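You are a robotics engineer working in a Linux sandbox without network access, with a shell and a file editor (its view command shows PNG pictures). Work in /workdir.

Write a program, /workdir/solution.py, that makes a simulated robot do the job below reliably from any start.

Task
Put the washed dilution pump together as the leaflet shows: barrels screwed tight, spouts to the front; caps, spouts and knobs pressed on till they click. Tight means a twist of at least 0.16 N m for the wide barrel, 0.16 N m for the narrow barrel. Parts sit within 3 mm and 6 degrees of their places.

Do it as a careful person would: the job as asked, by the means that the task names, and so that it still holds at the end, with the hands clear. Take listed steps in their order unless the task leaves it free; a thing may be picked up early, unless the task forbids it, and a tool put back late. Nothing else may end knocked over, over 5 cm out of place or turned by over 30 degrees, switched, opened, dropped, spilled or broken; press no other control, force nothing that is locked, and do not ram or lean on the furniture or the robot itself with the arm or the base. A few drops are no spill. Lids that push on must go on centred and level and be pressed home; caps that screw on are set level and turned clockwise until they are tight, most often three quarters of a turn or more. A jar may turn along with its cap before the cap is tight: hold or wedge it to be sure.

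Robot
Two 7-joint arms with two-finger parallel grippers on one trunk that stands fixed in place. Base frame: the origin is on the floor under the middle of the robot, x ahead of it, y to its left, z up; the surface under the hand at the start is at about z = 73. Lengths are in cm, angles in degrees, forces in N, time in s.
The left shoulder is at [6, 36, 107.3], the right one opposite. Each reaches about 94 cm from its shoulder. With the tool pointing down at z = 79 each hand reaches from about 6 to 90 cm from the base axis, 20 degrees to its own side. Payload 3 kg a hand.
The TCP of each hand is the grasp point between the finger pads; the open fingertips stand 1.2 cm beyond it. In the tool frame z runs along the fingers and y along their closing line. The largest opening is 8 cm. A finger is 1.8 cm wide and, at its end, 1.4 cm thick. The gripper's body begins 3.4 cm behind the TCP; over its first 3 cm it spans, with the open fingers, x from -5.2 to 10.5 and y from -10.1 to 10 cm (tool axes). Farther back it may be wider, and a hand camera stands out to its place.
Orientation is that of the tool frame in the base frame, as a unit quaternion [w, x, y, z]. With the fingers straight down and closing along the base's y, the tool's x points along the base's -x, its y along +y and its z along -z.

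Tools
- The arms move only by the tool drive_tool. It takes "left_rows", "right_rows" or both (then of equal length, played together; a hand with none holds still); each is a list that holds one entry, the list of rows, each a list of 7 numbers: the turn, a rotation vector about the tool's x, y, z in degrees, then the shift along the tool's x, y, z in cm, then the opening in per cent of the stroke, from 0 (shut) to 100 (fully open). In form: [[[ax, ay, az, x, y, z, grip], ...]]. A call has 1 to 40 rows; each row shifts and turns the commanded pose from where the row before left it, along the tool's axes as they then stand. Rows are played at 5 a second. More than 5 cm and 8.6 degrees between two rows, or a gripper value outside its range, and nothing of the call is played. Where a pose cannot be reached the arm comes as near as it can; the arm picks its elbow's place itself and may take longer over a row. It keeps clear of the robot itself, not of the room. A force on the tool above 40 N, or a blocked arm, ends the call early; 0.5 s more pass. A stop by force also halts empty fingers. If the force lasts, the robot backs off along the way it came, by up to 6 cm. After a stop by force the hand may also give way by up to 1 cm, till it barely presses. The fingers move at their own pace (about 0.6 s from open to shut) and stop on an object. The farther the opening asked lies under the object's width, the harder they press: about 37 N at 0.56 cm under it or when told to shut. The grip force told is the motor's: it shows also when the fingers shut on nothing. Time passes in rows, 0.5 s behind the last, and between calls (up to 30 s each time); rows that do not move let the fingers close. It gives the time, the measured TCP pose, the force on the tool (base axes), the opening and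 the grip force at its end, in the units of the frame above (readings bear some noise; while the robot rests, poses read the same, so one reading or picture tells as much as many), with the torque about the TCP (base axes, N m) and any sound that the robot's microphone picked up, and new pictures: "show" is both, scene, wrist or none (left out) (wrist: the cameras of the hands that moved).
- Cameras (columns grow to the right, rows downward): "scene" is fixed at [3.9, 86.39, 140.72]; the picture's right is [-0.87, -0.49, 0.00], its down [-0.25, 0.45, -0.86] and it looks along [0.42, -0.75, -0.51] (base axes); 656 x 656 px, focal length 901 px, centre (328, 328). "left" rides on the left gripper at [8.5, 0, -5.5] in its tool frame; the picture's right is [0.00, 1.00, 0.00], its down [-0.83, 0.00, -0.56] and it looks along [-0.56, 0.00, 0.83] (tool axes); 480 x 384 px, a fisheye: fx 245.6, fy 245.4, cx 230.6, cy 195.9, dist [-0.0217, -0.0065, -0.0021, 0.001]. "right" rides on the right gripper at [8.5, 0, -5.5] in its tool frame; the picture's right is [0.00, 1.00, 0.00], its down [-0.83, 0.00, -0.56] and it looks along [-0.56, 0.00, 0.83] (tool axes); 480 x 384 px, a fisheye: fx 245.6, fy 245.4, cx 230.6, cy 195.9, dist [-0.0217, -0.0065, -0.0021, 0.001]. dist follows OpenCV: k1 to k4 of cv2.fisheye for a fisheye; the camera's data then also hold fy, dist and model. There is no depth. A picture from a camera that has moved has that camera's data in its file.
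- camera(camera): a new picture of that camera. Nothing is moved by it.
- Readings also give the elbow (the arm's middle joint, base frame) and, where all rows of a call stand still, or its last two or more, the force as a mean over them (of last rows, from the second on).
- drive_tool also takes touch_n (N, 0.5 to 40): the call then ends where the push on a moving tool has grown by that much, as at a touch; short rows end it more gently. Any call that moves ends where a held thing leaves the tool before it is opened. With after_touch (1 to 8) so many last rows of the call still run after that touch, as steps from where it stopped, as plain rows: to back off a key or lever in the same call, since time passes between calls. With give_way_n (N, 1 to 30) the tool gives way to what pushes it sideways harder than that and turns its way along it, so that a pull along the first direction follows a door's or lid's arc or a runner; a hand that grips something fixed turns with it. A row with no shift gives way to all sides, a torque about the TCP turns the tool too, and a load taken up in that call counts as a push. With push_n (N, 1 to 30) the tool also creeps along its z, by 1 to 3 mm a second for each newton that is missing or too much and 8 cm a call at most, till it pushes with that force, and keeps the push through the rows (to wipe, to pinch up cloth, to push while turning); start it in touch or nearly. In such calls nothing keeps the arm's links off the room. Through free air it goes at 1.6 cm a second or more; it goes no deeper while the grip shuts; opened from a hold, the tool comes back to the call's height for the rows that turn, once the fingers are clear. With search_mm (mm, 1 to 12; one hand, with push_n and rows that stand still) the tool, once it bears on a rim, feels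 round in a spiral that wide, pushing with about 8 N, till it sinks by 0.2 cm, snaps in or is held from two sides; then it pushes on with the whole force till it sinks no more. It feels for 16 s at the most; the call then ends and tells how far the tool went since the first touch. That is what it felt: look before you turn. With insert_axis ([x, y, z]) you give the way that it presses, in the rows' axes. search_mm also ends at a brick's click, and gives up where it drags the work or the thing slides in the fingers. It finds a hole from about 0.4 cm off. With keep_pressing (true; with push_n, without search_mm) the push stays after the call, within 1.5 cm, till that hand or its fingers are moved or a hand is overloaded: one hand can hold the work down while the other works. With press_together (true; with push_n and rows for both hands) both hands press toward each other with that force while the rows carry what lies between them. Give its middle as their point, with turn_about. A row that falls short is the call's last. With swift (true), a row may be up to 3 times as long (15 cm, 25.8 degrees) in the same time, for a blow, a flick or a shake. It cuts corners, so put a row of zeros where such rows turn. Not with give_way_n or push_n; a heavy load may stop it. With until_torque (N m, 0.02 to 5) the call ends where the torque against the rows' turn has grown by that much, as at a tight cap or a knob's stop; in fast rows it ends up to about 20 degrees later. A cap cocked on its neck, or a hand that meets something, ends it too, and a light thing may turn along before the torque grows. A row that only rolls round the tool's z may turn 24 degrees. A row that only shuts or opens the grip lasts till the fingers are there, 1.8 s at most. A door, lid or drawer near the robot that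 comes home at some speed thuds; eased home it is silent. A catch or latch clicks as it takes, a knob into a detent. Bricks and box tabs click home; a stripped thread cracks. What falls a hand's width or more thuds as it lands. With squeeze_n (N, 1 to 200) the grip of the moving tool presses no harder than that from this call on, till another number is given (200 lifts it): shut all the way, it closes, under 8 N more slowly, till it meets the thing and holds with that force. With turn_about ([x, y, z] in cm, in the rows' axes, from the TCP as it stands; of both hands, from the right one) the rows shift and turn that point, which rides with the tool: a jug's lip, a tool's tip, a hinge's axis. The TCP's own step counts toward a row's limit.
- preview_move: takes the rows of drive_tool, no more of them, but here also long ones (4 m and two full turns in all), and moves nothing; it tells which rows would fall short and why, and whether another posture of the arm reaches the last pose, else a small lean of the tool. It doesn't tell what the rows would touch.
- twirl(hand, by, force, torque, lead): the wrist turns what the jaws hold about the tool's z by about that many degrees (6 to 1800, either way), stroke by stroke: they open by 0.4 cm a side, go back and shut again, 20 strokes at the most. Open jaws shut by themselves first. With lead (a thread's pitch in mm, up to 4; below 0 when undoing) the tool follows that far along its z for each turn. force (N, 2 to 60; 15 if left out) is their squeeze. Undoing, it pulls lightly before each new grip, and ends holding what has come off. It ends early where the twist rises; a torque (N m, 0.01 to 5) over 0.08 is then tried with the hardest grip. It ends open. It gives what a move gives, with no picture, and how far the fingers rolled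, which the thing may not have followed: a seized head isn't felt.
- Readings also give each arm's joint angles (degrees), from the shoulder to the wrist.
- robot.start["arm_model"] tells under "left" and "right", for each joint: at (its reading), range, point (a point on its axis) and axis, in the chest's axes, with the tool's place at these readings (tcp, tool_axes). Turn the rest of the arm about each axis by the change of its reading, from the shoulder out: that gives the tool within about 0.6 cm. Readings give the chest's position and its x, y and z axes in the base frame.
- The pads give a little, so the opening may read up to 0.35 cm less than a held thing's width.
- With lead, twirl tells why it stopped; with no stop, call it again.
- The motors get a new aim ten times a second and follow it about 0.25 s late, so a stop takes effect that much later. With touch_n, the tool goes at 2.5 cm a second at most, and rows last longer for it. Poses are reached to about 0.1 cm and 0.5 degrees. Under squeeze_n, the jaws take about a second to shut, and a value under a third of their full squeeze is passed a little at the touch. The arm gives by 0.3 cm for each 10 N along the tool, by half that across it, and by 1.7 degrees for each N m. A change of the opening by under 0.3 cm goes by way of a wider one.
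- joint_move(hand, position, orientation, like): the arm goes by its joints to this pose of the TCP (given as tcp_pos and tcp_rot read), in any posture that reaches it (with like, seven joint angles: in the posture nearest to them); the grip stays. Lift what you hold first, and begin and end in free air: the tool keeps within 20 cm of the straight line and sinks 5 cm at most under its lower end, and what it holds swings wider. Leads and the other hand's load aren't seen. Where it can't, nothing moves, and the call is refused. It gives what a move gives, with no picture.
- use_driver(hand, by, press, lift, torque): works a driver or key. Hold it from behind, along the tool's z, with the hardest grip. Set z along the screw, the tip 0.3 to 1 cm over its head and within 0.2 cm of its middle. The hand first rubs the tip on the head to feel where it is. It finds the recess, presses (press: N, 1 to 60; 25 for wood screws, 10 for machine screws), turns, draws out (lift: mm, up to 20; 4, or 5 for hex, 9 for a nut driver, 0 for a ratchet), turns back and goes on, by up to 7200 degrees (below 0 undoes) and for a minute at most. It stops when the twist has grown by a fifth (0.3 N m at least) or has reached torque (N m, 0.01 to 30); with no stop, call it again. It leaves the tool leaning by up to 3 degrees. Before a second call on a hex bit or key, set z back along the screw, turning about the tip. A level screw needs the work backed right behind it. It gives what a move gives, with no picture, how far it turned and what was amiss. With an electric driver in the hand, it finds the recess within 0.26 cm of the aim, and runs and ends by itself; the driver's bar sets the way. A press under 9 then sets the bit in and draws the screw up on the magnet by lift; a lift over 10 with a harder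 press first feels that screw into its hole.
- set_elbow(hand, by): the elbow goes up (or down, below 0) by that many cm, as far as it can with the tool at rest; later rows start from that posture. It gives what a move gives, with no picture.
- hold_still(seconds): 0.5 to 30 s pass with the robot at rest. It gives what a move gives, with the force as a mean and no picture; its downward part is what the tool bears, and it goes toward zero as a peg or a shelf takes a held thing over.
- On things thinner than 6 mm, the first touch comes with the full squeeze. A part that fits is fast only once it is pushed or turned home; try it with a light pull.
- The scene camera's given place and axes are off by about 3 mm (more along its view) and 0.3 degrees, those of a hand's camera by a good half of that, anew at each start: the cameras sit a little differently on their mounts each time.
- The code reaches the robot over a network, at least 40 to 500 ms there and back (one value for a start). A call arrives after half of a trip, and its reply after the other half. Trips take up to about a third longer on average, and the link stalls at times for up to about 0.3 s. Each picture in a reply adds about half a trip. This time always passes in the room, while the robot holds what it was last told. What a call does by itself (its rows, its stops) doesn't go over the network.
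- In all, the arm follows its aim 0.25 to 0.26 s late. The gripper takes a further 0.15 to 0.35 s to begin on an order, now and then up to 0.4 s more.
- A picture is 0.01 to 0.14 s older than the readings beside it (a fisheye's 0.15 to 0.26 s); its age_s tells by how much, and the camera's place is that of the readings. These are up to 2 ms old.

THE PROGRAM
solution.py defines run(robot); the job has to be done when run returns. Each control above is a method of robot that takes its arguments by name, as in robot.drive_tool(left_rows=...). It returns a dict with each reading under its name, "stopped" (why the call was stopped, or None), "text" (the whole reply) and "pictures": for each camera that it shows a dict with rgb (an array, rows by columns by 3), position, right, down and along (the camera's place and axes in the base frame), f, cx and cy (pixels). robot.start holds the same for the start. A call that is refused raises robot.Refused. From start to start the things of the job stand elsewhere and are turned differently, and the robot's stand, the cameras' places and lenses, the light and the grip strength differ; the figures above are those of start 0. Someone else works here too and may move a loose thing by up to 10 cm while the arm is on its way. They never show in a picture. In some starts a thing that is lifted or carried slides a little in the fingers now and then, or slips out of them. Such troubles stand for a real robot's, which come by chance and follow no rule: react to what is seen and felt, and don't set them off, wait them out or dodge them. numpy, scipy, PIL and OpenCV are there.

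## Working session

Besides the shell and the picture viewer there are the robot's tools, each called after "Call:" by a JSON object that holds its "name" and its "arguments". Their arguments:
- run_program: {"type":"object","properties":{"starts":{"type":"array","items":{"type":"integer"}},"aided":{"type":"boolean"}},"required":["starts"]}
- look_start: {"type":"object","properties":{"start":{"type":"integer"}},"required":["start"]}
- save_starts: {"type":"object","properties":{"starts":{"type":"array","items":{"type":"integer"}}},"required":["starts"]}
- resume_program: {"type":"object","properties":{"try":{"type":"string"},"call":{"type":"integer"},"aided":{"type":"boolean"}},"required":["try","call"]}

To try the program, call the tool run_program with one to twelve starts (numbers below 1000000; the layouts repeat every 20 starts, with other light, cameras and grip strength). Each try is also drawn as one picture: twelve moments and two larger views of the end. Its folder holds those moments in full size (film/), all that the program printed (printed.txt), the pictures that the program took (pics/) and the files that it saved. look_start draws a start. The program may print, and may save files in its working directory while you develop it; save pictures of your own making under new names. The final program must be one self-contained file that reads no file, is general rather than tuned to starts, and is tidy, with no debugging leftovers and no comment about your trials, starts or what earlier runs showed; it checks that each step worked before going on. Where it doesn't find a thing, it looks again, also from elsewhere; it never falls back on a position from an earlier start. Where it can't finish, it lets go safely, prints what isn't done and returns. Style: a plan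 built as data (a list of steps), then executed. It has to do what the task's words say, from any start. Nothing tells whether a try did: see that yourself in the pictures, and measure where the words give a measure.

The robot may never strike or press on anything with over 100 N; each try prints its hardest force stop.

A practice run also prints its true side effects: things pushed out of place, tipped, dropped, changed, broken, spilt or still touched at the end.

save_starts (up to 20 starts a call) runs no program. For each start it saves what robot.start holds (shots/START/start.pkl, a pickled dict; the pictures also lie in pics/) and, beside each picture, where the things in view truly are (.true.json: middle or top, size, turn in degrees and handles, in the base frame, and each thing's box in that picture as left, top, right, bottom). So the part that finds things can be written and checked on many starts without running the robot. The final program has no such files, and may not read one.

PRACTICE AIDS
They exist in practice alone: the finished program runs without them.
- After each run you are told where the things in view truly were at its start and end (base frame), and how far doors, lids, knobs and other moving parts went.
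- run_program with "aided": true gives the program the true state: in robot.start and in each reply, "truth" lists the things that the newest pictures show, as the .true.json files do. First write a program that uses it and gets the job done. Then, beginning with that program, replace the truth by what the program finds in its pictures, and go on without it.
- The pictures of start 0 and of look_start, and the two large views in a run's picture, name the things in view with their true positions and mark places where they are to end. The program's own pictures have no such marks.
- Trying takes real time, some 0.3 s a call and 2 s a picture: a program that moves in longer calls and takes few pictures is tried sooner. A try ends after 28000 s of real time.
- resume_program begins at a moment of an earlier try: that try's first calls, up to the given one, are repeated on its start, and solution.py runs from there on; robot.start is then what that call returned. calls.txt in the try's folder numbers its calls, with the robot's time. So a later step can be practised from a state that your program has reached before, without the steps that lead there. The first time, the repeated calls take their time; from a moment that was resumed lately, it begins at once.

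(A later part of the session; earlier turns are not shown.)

```bash
cd /workdir; wc -l src/* dev/new.py dev/hooks.py; cat dev/ed.py; cat dev/mk.sh; cat dev/build.sh
```

```text
   107 src/a_geometry.py
   261 src/b_shapes.py
   207 src/c_vision.py
   291 src/d_finding.py
   199 src/e_parts.py
   196 src/f_robot.py
   248 src/g_world.py
   261 src/h_planning.py
   399 src/i_skills.py
    68 src/j_plan.py
   123 dev/new.py
   145 dev/hooks.py
  2505 total
def sub(f,a,b,n=1):
    s=open(f).read(); assert a in s,(f,a); open(f,'w').write(s.replace(a,b,n))
def between(f,a,b,new):
    s=open(f).read(); i=s.index(a); j=s.index(b,i) if b else len(s); open(f,'w').write(s[:i]+new+s[j:])
a,b,c,d,e,f,g,h,i,j=['/workdir/src/'+n+'.py' for n in 'a_geometry b_shapes c_vision d_finding e_parts f_robot g_world h_planning i_skills j_plan'.split()]
#!/bin/bash
# development version of solution.py; $1 = extra arguments of dev_run
cat > /workdir/solution.py <<EOT
import os; os.environ['OMP_NUM_THREADS']=os.environ['OPENBLAS_NUM_THREADS']='1'
def run(robot):
    G={'__name__':'__main__'}
    exec(open('/workdir/dev/lib.py').read(),G); exec(compile(open('/workdir/dev/hooks.py').read(),'hooks','exec'),G)
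    G['cv2'].setNumThreads(1); G['dev_run'](robot,$1)
EOT
rm -f /workdir/STOP
#!/bin/bash
# the self-contained program
cd /workdir; python3 - <<'P'
import glob
parts=[open(f).read().strip('\n') for f in sorted(glob.glob('src/[a-y]_*.py'))]
open('final.py','w').write('\n\n\n'.join(parts)+'\n')
P
python3 -c "import runpy; runpy.run_path('final.py')" && wc final.py
```

```bash
cd /workdir; cat src/a_* src/b_* src/c_*
```

```text
import functools
import itertools
import re
from dataclasses import dataclass, field, replace

import cv2
import numpy as np
from scipy import ndimage
from scipy.spatial import ConvexHull, cKDTree
from scipy.spatial.transform import Rotation


# ----------------------------------------------------------------------------- poses (4 x 4, cm, degrees)

X, Y, Z = np.eye(3)


def length(v):
    return np.linalg.norm(v, axis=-1)


def unit(v):
    v = np.asarray(v, float)
    return v / (length(v)[..., None] + 1e-12)


def turn(axis, degrees=1.0):
    vector = np.asarray(axis, float) * np.asarray(degrees, float)[..., None]
    return Rotation.from_rotvec(vector.reshape(-1, 3), degrees=True).as_matrix().reshape(vector.shape + (3,))


def turn_vector(rot):
    return Rotation.from_matrix(rot).as_rotvec(degrees=True)


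def angle_between(a, b):
    return np.degrees(np.arccos(np.clip(np.sum(unit(a) * unit(b), -1), -1, 1)))


def swing(a, b):
    """The smallest rotation that takes direction a to direction b."""
    return turn(unit(np.cross(a, np.asarray(b) + (1e-7, 2e-7, 0))), angle_between(a, b))


def bearing(degrees):
    radians = np.radians(degrees)
    return np.stack([np.cos(radians), np.sin(radians), 0 * radians], -1)


def heading(v):
    return np.degrees(np.arctan2(v[..., 1], v[..., 0]))


def wrap(degrees):
    return (degrees + 180) % 360 - 180


def pose_of(position=(0, 0, 0), rot=np.eye(3)):
    position = np.asarray(position, float)
    pose = np.zeros(np.broadcast_shapes(position.shape[:-1], rot.shape[:-2]) + (4, 4))
    pose[..., :3, :3], pose[..., :3, 3], pose[..., 3, 3] = rot, position, 1
    return pose


def inverse(pose):
    back = np.swapaxes(pose[..., :3, :3], -1, -2)
    return pose_of(-(back @ pose[..., :3, 3:])[..., 0], back)


def carry(pose, points):
    """Points moved by a pose, or by each of several poses."""
    points = np.asarray(points, float)
    origin = pose[..., :3, 3]
    return points @ np.swapaxes(pose[..., :3, :3], -1, -2) + (origin[..., None, :] if points.ndim > 1 else origin)


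def shifted(pose, by):
    return pose_of(pose[..., :3, 3] + by, pose[..., :3, :3])


def turned(pose, rot, about):
    return pose_of(about + rot @ (pose[:3, 3] - about), rot @ pose[:3, :3])


def tilt_of(pose):
    return angle_between(pose[..., :3, 2], Z)


def steps_between(a, b, pitch):
    """Middles of equal steps of about this pitch from a to b."""
    count = max(1, round(abs(b - a) / pitch))
    return a + (np.arange(count) + 0.5) / count * (b - a)


def grid(*axes):
    return np.stack(np.meshgrid(*axes, indexing="ij"), -1).reshape(-1, len(axes))


def all_round(apart):
    """Directions in all of space, about so many degrees apart."""
    return np.concatenate([turn(Z, steps_between(0, 360, apart / np.sin(np.radians(tilt)))) @ turn(Y, tilt) @ Z
                           for tilt in steps_between(0, 180, apart)])


def ramp(value, low, high):
    return np.clip((value - low) / (high - low), 0, 1)


# ----------------------------------------------------------------------------- shapes

def slab(start, step, low, high):
    """Where the lines start + t * step enter and leave low..high."""
    step = np.where(np.abs(step) < 1e-9, 1e-9, step)
    a, b = (low - start) / step, (high - start) / step
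    return np.minimum(a, b), np.maximum(a, b)


def circle(radius, z, pitch):
    angle = steps_between(0, 2 * np.pi, min(pitch / radius, 0.5))
    c, s = np.cos(angle), np.sin(angle)
    return np.stack([radius * c, radius * s, z + 0 * c], 1), np.stack([-s, c, 0 * c], 1)


class Piece:
    """A simple body. It gives its edges as seen from an eye, where rays meet it, and its distance."""
    inset = 0.02

    def __init__(self, paint=None, at=None):
        self.paint = paint
        self.at = np.eye(4) if at is None else at
        self.back = inverse(self.at)


class Round(Piece):
    """A turned body about z with a profile of (radius, z) corners."""

    def __init__(self, profile, paint=None, at=None, rims=True):
        super().__init__(paint, at)
        self.profile, self.rims = profile, rims
        self.bands = [(a, b) for a, b in zip(profile, profile[1:]) if b[1] > a[1]]
        self.radii, self.lows, self.highs = np.array(
            [(min(a[0], b[0]), a[1], b[1]) for a, b in self.bands]).T[:, :, None]

    def edges(self, eye, pitch):
        found = [circle(r, z, pitch) for r, z in self.profile] if self.rims else []
        for (r0, z0), (r1, z1) in self.bands:
            slope = (r1 - r0) / (z1 - z0)
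            cosine = (r0 + slope * (eye[2] - z0)) / (np.hypot(*eye[:2]) + 1e-9)
            if abs(cosine) < 1:
                z = steps_between(z0, z1, pitch)[:, None]
                for side in (1, -1):
                    out = bearing(np.degrees(np.arctan2(eye[1], eye[0]) + side * np.arccos(cosine)))
                    found.append((out * (r0 + slope * (z - z0)) + z * Z, unit(out * slope + Z) + 0 * z))
        return found

    def meet(self, eye, rays):
        a = rays[:, 0] ** 2 + rays[:, 1] ** 2 + 1e-12
        b = rays[:, :2] @ eye[:2]
        square = b * b - a * (eye[:2] @ eye[:2] - (self.radii - self.inset) ** 2)
        root = np.sqrt(np.maximum(square, 0))
        enter, leave = slab(eye[2], rays[:, 2], self.lows, self.highs)
        enter, leave = np.maximum(enter, (-b - root) / a), np.minimum(leave, (root - b) / a)
        return np.where((square > 0) & (enter < leave) & (leave > 0), enter, np.inf).min(0)

    def distance(self, points):
        radii = np.array([[max(a[0], b[0])] for a, b in self.bands])
        out = np.hypot(points[:, 0], points[:, 1]) - radii
        over = np.maximum(self.lows - points[:, 2], points[:, 2] - self.highs)
        return (np.hypot(np.maximum(out, 0), np.maximum(over, 0)) + np.minimum(np.maximum(out, over), 0)).min(0)

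    def skin(self, pitch):
        levels = list(self.profile) + [(a[0], z) for a, b in self.bands for z in steps_between(a[1], b[1], pitch)]
        return np.concatenate([circle(r, z, pitch)[0] for r, z in levels])


class Box(Piece):
    def __init__(self, low, high, paint=None, at=None):
        super().__init__(paint, at)
        self.low, self.high = np.minimum(low, high), np.maximum(low, high)

    def edges(self, eye, pitch):
        found = []
        for k in range(3):
            spans = list(zip(self.low, self.high))
            spans[k] = steps_between(*spans[k], pitch)
            points = grid(*spans)
            found.append((points, np.eye(3)[k] + 0 * points))
        return found

    def meet(self, eye, rays):
        enter, leave = slab(eye, rays, self.low + self.inset, self.high - self.inset)
        enter, leave = enter.max(1), leave.min(1)
        return np.where((enter < leave) & (leave > 0), enter, np.inf)

    def distance(self, points):
        out = np.maximum(self.low - points, points - self.high)
        return np.linalg.norm(np.maximum(out, 0), axis=1) + np.minimum(out.max(1), 0)

    def skin(self, pitch):
        points = grid(*[np.linspace(a, b, 2 + int((b - a) / pitch)) for a, b in zip(self.low, self.high)])
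        return points[self.distance(points) > -1e-6]


class Ball(Piece):
    def __init__(self, radius):
        super().__init__(None, pose_of(radius * Z))
        self.radius = radius

    def edges(self, eye, pitch):
        near = self.radius ** 2 / np.linalg.norm(eye)
        points, tangents = circle(np.sqrt(self.radius ** 2 - near ** 2), near, pitch)
        facing = swing(Z, unit(eye))
        return [(points @ facing.T, tangents @ facing.T)]

    def meet(self, eye, rays):
        b = rays @ eye
        square = b * b - eye @ eye + (self.radius - self.inset) ** 2
        return np.where(square > 0, -b - np.sqrt(np.abs(square)), np.inf)

    def distance(self, points):
        return np.linalg.norm(points, axis=1) - self.radius

    def skin(self, pitch):
        directions = grid(*[(-1, 0, 1)] * 3)
        return self.radius * unit(directions[directions.any(1)])


class Shape:
    """A rigid thing: solid pieces, dark round holes (x, y, z, radius, facing), and a hollow (radius, depth) in its foot."""

    def __init__(self, pieces, holes=(), hollow=None, pitch=0.2):
        self.pieces, self.holes, self.hollow, self.pitch = list(pieces), holes, hollow, pitch
        self.skin = np.concatenate([carry(p.at, p.skin(0.7)) for p in self.pieces])
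        self.hull = self.skin[ConvexHull(self.skin).vertices]
        self.middle, self.half = (self.skin.min(0) + self.skin.max(0)) / 2, np.ptp(self.skin, axis=0) / 2
        self.reach = length(self.skin - self.middle).max()
        self.height = self.skin[:, 2].max()
        self.paint = next((piece.paint for piece in self.pieces if piece.paint), None)

    def sketches(self):
        """Directions all round, and for each a thinned outline: points, directions across, and whether paint lies there."""
        directions = all_round(12)
        outlines = [self.outline(self.middle + 25 * direction, 0.6) for direction in directions]
        picks = [np.linspace(0, len(points) - 1, 60).astype(int) for points, _, _ in outlines]
        points, across, paints = (np.array([values[pick] for values, pick in zip(column, picks)]) for column in zip(*outlines))
        return cKDTree(directions), np.float32(points), np.float32(across), paints == self.paint

    def lowest(self, poses):
        return carry(poses, self.hull)[..., 2].min(-1)

    def gaps(self, poses, points, limit):
        """For each pose, how near the shape comes to the points; no more than the limit."""
        result, middles = np.full(len(poses), float(limit)), carry(poses, self.middle)
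        points = points[cKDTree(middles).query(points, distance_upper_bound=self.reach + limit)[0] < np.inf]
        for first in range(0, len(poses), 64):
            local = carry(inverse(poses[first:first + 64]), points)
            near = np.nonzero((np.abs(local - self.middle) < self.half + limit).all(-1))
            np.minimum.at(result, first + near[0], self.distance(local[near]))
        return result

    def meet(self, eye, rays):
        return np.min([p.meet(carry(p.back, eye), rays @ p.at[:3, :3]) for p in self.pieces], 0)

    def distance(self, points):
        return np.min([p.distance(carry(p.back, points)) for p in self.pieces], 0)

    def outline(self, eye, coarse=1.0):
        """Visible edge points, the direction across each edge, and the paint that lies in that direction."""
        pitch = self.pitch * coarse
        found = [(carry(p.at, points), tangents @ p.at[:3, :3].T, [p.paint or ""] * len(points))
                 for p in self.pieces for points, tangents in p.edges(carry(p.back, eye), pitch)]
        points, tangents, paints = (np.concatenate(column) for column in zip(*found))
        paints = paints.astype("U6")
        across = unit(np.cross(tangents, points - eye))
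        aside = 0.006 * np.linalg.norm(eye - points, axis=1, keepdims=True) * across
        ahead, behind = (np.isfinite(self.meet(eye, unit(points + s * aside - eye))) for s in (1, -1))
        across[behind & ~ahead] *= -1
        paints[ahead == behind] = ""
        sunken = np.zeros(len(points), bool)
        for x, y, z, radius, facing, paint in [(*hole, "dark") for hole in self.holes] + self.hollow_rims():
            if (eye[2] - z) * facing > 0.15 * np.linalg.norm(eye - (x, y, z)):
                rim, along = circle(radius, z, min(pitch / 2, radius / 3) if paint else pitch)
                inward = unit(np.cross(along, rim + (x, y, 0) - eye))
                inward *= -np.sign(np.sum(inward[:, :2] * rim[:, :2], 1))[:, None]
                points, across = np.vstack([points, rim + (x, y, 0)]), np.vstack([across, inward])
                paints, sunken = np.append(paints, [paint] * len(rim)), np.append(sunken, [facing < 0 < z] * len(rim))
        seen = self.meet(eye, unit(points - eye)) > np.linalg.norm(points - eye, axis=1) - 0.04
        if sunken.any():
            mouth = points + (eye - points) * points[:, 2:] / (points[:, 2:] - eye[2])
            seen |= sunken & (length(mouth) < self.hollow[0])
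        return points[seen], across[seen], paints[seen]

    def hollow_rims(self):
        return [(0, 0, z, self.hollow[0], -1, "") for z in (0, self.hollow[1])] if self.hollow else []


def rod(radius, low, high, paint=None, at=None, rims=True):
    return Round([(radius, low), (radius, high)], paint, at, rims)


def tube(radius, a, b):
    a, b = np.array(a, float), np.array(b, float)
    return rod(radius, 0, np.linalg.norm(b - a), at=pose_of(a, swing(Z, unit(b - a))), rims=False)


def finger_pieces(opening, inset=0.0):
    pieces = []
    for side in (1, -1):
        face = side * opening / 2
        pieces.append(Box((-0.9, face + side * inset, -0.75), (0.9, face + side * 1.5, 1.15)))
        pieces.append(Box((-1.05, face + side * max(0.3, 5 * inset), -2.0), (1.05, face + side * 2.2, -0.6)))
        pieces.append(Box((-1.1, face + side * max(0.3, 5 * inset), -4.0), (1.1, face + side * 2.75, -2.0)))
    return pieces


@functools.lru_cache(maxsize=None)
def gripper_shape(opening):
    """What the hand hides from its own camera, in the tool frame."""
    return Shape([Box((-2.1, -10.2, -10.0), (2.1, 10.2, -3.3))] + finger_pieces(opening, 0.2))


@functools.lru_cache(maxsize=None)
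def fingers_shape(opening):
    return Shape(finger_pieces(opening))


HAND = Shape([Box((-2.1, -10.2, -11), (2.1, 10.2, -3.4)), Box((-5.2, -1.8, -9), (3.1, 1.8, -4.5)),
              Box((6.4, -2, -9), (11, 2, -3.8)), Box((2, -0.6, -10.5), (8, 0.6, -5.5)),
              Box((-3, 0, -15.5), (3, 9, -11)), rod(4.6, -22, -9)])


def cage_shape(skirt, flange, paint):
    profile = [(skirt - 0.12, 0), (skirt, 0.15), (skirt, 1.2), (flange, 1.2), (flange, 1.5), (0.6, 1.5), (0.6, 2.7)]
    return Shape([Round(profile, paint)], holes=[(0, 0, 2.7, 0.3, 1)], pitch=0.15)


def cap_shape(radius, paint):
    return Shape([rod(radius, 0, 1.3, paint)], [(0, 0, 1.3, 0.5, 1), (0, 0, 0.8, 0.5, -1)], (radius - 0.28, 0.8), radius / 10)


def barrel_shape(collar, radius, paint):
    return Shape([rod(collar, 0, 1.7, paint), rod(radius, 1.7, 8.5)], pitch=collar / 10)


def plunger_shape(radius):
    return Shape([rod(radius, 0, 0.9, rims=False), rod(radius, 0, 0.5, "white"), rod(radius, 0.9, 1.5, "white"),
                  Round([(0.45, 1.5), (0.45, 7.5), (0.29, 7.5), (0.29, 9.35)])], pitch=0.25)


def spout_shape():
    bends = [(0, 0, 3.0), (0, 0, 5.3), (0.3, 0, 6.0), (1, 0, 6.3), (3.25, 0, 6.3), (3.95, 0, 6.0), (4.25, 0, 5.3), (4.25, 0, 4.1)]
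    return Shape([Round([(0.37, 0), (0.37, 1.15), (0.73, 1.15), (0.73, 3.0)], "dark")]
                 + [tube(0.25, a, b) for a, b in zip(bends, bends[1:])])


KNOB = Shape([Round([(0.8, 0), (0.8, 0.5), (1.05, 0.85), (1.05, 1.62), (0.87, 1.88)], "red")],
             holes=[(0, 0, 0, 0.32, -1)], pitch=0.15)
SPOUT = spout_shape()
BAR = Shape([Box((-7.5, -1.2, 0), (7.5, 1.2, 0.8))], pitch=0.4,
            holes=[(x, 0, z, 0.38, facing) for x in (-4.5, 4.5) for z, facing in ((0, -1), (0.8, 1))])
LEAFLET = Shape([Box((0, -21, 0), (0.2, 21, 29.7), "white", pose_of(0.5 * Z, turn(Y, 30)))], pitch=1.0)
MAT = Shape([Box((-9, -15, 0), (9, 15, 0.8), "white")], pitch=0.8)
BASE = Shape([Box((-6.5, -10.9, 0), (6.5, 10.9, 1.4)), Box((-5.1, -8.5, 1.4), (5.1, 8.5, 5), "white"),
              rod(2.2, 5, 6.2, at=pose_of((1.7, 4.5, 0))), rod(1.3, 5, 6.2, at=pose_of((1.7, -4.5, 0)))],
             holes=[(1.7, 4.5, 6.2, 0.96, 1), (1.7, -4.5, 6.2, 0.66, 1), (-3.7, 4.5, 5, 0.45, 1), (-3.7, -4.5, 5, 0.45, 1)],
             pitch=0.4)


# ----------------------------------------------------------------------------- pictures

class Camera:
    """A hand camera's fisheye lens, and the correction of its mount that calibration finds."""

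    def __init__(self, picture):
        self.focal = np.array([picture["f"], picture["fy"]], float)
        self.centre = np.array([picture["cx"], picture["cy"]], float)
        self.dist = picture["dist"]
        self.size = np.array(picture["rgb"].shape[1::-1])
        self.mount, self.correction = np.zeros(6), np.eye(4)

    def correct(self, mount):
        self.mount, self.correction = np.array(mount), pose_of(mount[:3], turn(mount[3:]))

    def bend(self, angle):
        k, square = self.dist, angle * angle
        return angle * (1 + square * (k[0] + square * (k[1] + square * (k[2] + square * k[3]))))

    def project(self, local):
        radius = np.hypot(local[..., 0], local[..., 1]) + 1e-9
        scale = self.bend(np.arctan2(radius, local[..., 2])) / radius
        return local[..., :2] * scale[..., None] * self.focal + self.centre

    def unproject(self, pixels):
        flat = (pixels - self.centre) / self.focal
        angles = np.linspace(0, 1.5, 300)
        angle = np.interp(np.linalg.norm(flat, axis=-1), self.bend(angles), angles)[..., None]
        return np.concatenate([unit(flat) * np.sin(angle), np.cos(angle)], -1)


def sample(image, pixels):
    """Values of an image at pixel positions; nothing outside it."""
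    flat = np.asarray(pixels, np.float32).reshape(-1, 2)
    padded = np.zeros((-(-max(len(flat), 1) // 1000) * 1000, 2), np.float32)
    padded[:len(flat)] = flat
    values = cv2.remap(image, padded.reshape(-1, 1000, 2), None, cv2.INTER_LINEAR)
    return values.reshape(len(padded), -1)[:len(flat)].reshape(pixels.shape[:-1] + image.shape[2:])


def blur(image, sigma):
    return cv2.GaussianBlur(image, (0, 0), sigma)


def gradients(image):
    return cv2.Scharr(image, -1, 1, 0) / 32, cv2.Scharr(image, -1, 0, 1) / 32


class View:
    """One picture, with the maps that are drawn from it."""
    LENS_ANGLE = 1.02

    def __init__(self, camera, picture, tool, opening):
        self.camera, self.tool, self.opening = camera, tool, opening
        self.pixels = np.asarray(picture["rgb"], np.uint8)
        axes = np.array([picture["right"], picture["down"], picture["along"]], float).T
        self.told = pose_of(picture["position"], Rotation.from_matrix(axes).as_matrix())

    @property
    def pose(self):
        return self.told @ self.camera.correction

    @property
    def eye(self):
        return self.pose[:3, 3]

    def project(self, points):
        pose = self.pose
        return self.camera.project((points - pose[:3, 3]) @ pose[:3, :3])

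    @property
    @functools.lru_cache(maxsize=14)
    def rgb(self):
        return blur(self.pixels.astype(np.float32), 0.6)

    def depth(self):
        """How far each square of four pixels sees before the robot's own hand is in the way."""
        width, height = self.camera.size
        local = self.camera.unproject(grid(np.arange(0.5, height, 2), np.arange(0.5, width, 2))[:, ::-1])
        to_tool = inverse(self.tool) @ self.pose
        far = gripper_shape(round(self.opening, 1)).meet(to_tool[:3, 3], local @ to_tool[:3, :3].T)
        far = np.where(local[:, 2] > np.cos(self.LENS_ANGLE), np.minimum(far, 1e3), 0).astype(np.float32)
        return ndimage.minimum_filter(far.reshape(-1, (width + 1) // 2), 3, mode="constant")

    def sees(self, points, pixels=None):
        pixels = self.project(points) if pixels is None else pixels
        column, row = np.moveaxis(np.clip(np.rint(pixels), 0, self.camera.size - 1).astype(int) // 2, -1, 0)
        return length(points - self.eye) < self.depth[row, column]

    def paint(self, name):
        """How strongly each pixel shows this paint."""
        r, g, b = np.moveaxis(self.rgb, -1, 0)
        total = r + g + b + 20
        if name == "blue":
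            return ramp((b - r) / total, 0.0, 0.2)
        if name == "orange":
            return ramp((r - b) / total, 0.14, 0.34) * ramp((g - b) / total, 0.04, 0.11)
        if name == "red":
            return ramp((r - g) / total, 0.1, 0.3) * ramp((g - b) / total, 0.15, 0.08)
        return np.log(total) * (1.0 if name == "white" else -1.0)

    @functools.lru_cache(maxsize=14)
    def edges(self):
        """Doubled-angle direction and strength, from 0 to 1, of the edge at each pixel."""
        gx, gy = np.array(gradients(self.rgb)) / (blur(self.rgb.mean(2), 2) + 15)[..., None]
        xx, yy, xy = (gx * gx).mean(2), (gy * gy).mean(2), (gx * gy).mean(2)
        return np.dstack([xx - yy, 2 * xy, xx + yy]) / (xx + yy + 0.035 ** 2)[..., None]

    @functools.lru_cache(maxsize=40)
    def edge_field(self, name, sigma):
        """Edge directions: signed ones up a paint's slope or, with no paint, doubled angles of any edge."""
        if not name:
            return blur(self.edges()[..., :2], sigma)
        gx, gy = gradients(blur(self.paint(name), 1.0))
        return blur(np.dstack([gx, gy]) * (self.edges()[..., 2] / np.sqrt(gx * gx + gy * gy + 0.025 ** 2))[..., None], sigma)

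    def trace(self, shape, pose, coarse=1.0):
        """The shape's outline in this picture: points, pixels, unit normals, pixels per cm across, paints."""
        points, across, paints = shape.outline(carry(inverse(pose), self.eye), coarse)
        points, across = carry(pose, points), across @ pose[:3, :3].T
        along = unit(np.cross(points - self.eye, across))
        pixels, beside, ahead = self.project(np.stack([points, points + 0.01 * across, points + 0.01 * along]))
        normals = unit(ahead - pixels)[:, ::-1] * (1, -1)
        scale = np.sum((beside - pixels) * normals, 1) / 0.01
        return points, pixels, normals * np.sign(scale)[:, None], across * np.abs(scale)[:, None], paints

    def agreement(self, pixels, normals, paints, sigma):
        """For each outline pixel, from -1 to 1: is there such an edge in the picture?"""
        result = np.zeros(pixels.shape[:-1], np.float32)
        for name in set(paints):
            mine = paints == name
            nx, ny = normals[mine].T
            wanted = (nx, ny) if name else (nx * nx - ny * ny, 2 * nx * ny)
            found = sample(self.edge_field(name, sigma), pixels[..., mine, :])
            result[..., mine] = found[..., 0] * wanted[0] + found[..., 1] * wanted[1]
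        return result

    def nearest_edges(self, pixels, normals, paints, window):
        """Offset along each normal to the best edge within about the window, and that edge's weight."""
        offsets = np.arange(-np.ceil(window) - 2, np.ceil(window) + 2.1, 0.5)
        line = pixels[:, None] + normals[:, None] * offsets[:, None]
        colour = sample(self.rgb, line)
        level = colour.mean((1, 2))[:, None] + 30
        strength = np.linalg.norm(np.gradient(colour, axis=1), axis=2) * 2 / level
        for name in set(paints) - {""}:
            mine = paints == name
            slope = np.gradient(sample(self.paint(name), line[mine]), axis=1) * 2
            strength[mine] *= ramp(ndimage.maximum_filter1d(slope, 3, axis=1), 0.0, 0.08)
        left, middle, right = strength[:, :-2], strength[:, 1:-1], strength[:, 2:]
        liking = np.sqrt(middle) * np.exp(-0.5 * (offsets[1:-1] / window) ** 2)
        best = np.where((middle >= left) & (middle > right), liking, 0).argmax(1)
        left, middle, right = (a[np.arange(len(best)), best] for a in (left, middle, right))
        fine = np.clip(0.5 * (right - left) / np.maximum(2 * middle - left - right, 1e-6), -0.5, 0.5)
        return offsets[1:-1][best] + 0.5 * fine, middle ** 2 / (middle ** 2 + 0.08 ** 2)


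# ----------------------------------------------------------------------------- fitting shapes to pictures

FREE = (2.0, 2.0, 2.0, 20.0, 20.0, 20.0)
LEVEL = (2.0, 2.0, 2.0, 0.01, 0.01, 20.0)
MOUNT_DOUBT = np.array([0.17, 0.17, 0.17, 0.17, 0.17, 0.17])


def fit(shape, pose, views, doubt=FREE, axes=np.eye(3), windows=(5, 4, 3, 2, 1.5, 1.5), calibrate=False, pivot=None):
    """Moves a pose onto the pictures' edges. doubt: its spread in cm and degrees along and about the axes."""
    cameras = list({id(v.camera): v.camera for v in views}.values()) if calibrate else []
    stiffness = 1 / np.concatenate([doubt] + [MOUNT_DOUBT] * len(cameras)) ** 2
    moved = np.concatenate([np.zeros(6)] + [c.mount for c in cameras])
    for window in windows:
        middle = carry(pose, shape.middle) if pivot is None else pivot
        normal, pull = np.diag(stiffness), -stiffness * moved
        for view in views:
            traced = view.trace(shape, pose)
            points, pixels, normals, slope, paints = (a[view.sees(traced[0], traced[1])] for a in traced)
            if len(points) < 5:
                continue
            offset, weight = view.nearest_edges(pixels, normals, paints, window)
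            weight *= 0.5 / (1 + (offset / (0.45 * window)) ** 2) ** 2
            rows = np.zeros((len(points), len(moved)))
            rows[:, :6] = np.hstack([slope @ axes, np.radians(np.cross(points - middle, slope) @ axes)])
            if calibrate:
                k, own = 6 + 6 * cameras.index(view.camera), view.pose[:3, :3]
                rows[:, k:k + 6] = -np.hstack([slope @ own, np.radians(np.cross(points - view.eye, slope) @ own)])
            normal, pull = normal + rows.T @ (rows * weight[:, None]), pull + rows.T @ (weight * offset)
        step = np.linalg.solve(normal, pull)
        moved += step
        pose = shifted(turned(pose, turn(axes @ step[3:6], 1), middle), axes @ step[:3])
        for k, camera in enumerate(cameras):
            camera.correct(moved[6 + 6 * k:12 + 6 * k])
    return pose


def match(shape, pose, views, plain=0.6):
    """How well the pictures bear a pose out: near 0 for nothing, 0.5 and more for a clear thing."""
    total = count = 0.0
    for view in views:
        points, pixels, normals, _, paints = view.trace(shape, pose)
        seen = view.sees(points, pixels)
        if seen.any():
            weight = np.where(paints[seen] == "", plain, 1.0) / len(points)
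            total += view.agreement(pixels[seen], normals[seen], paints[seen], 0.7) @ weight
            count += weight.sum()
    return total / max(count, plain / 2)
```

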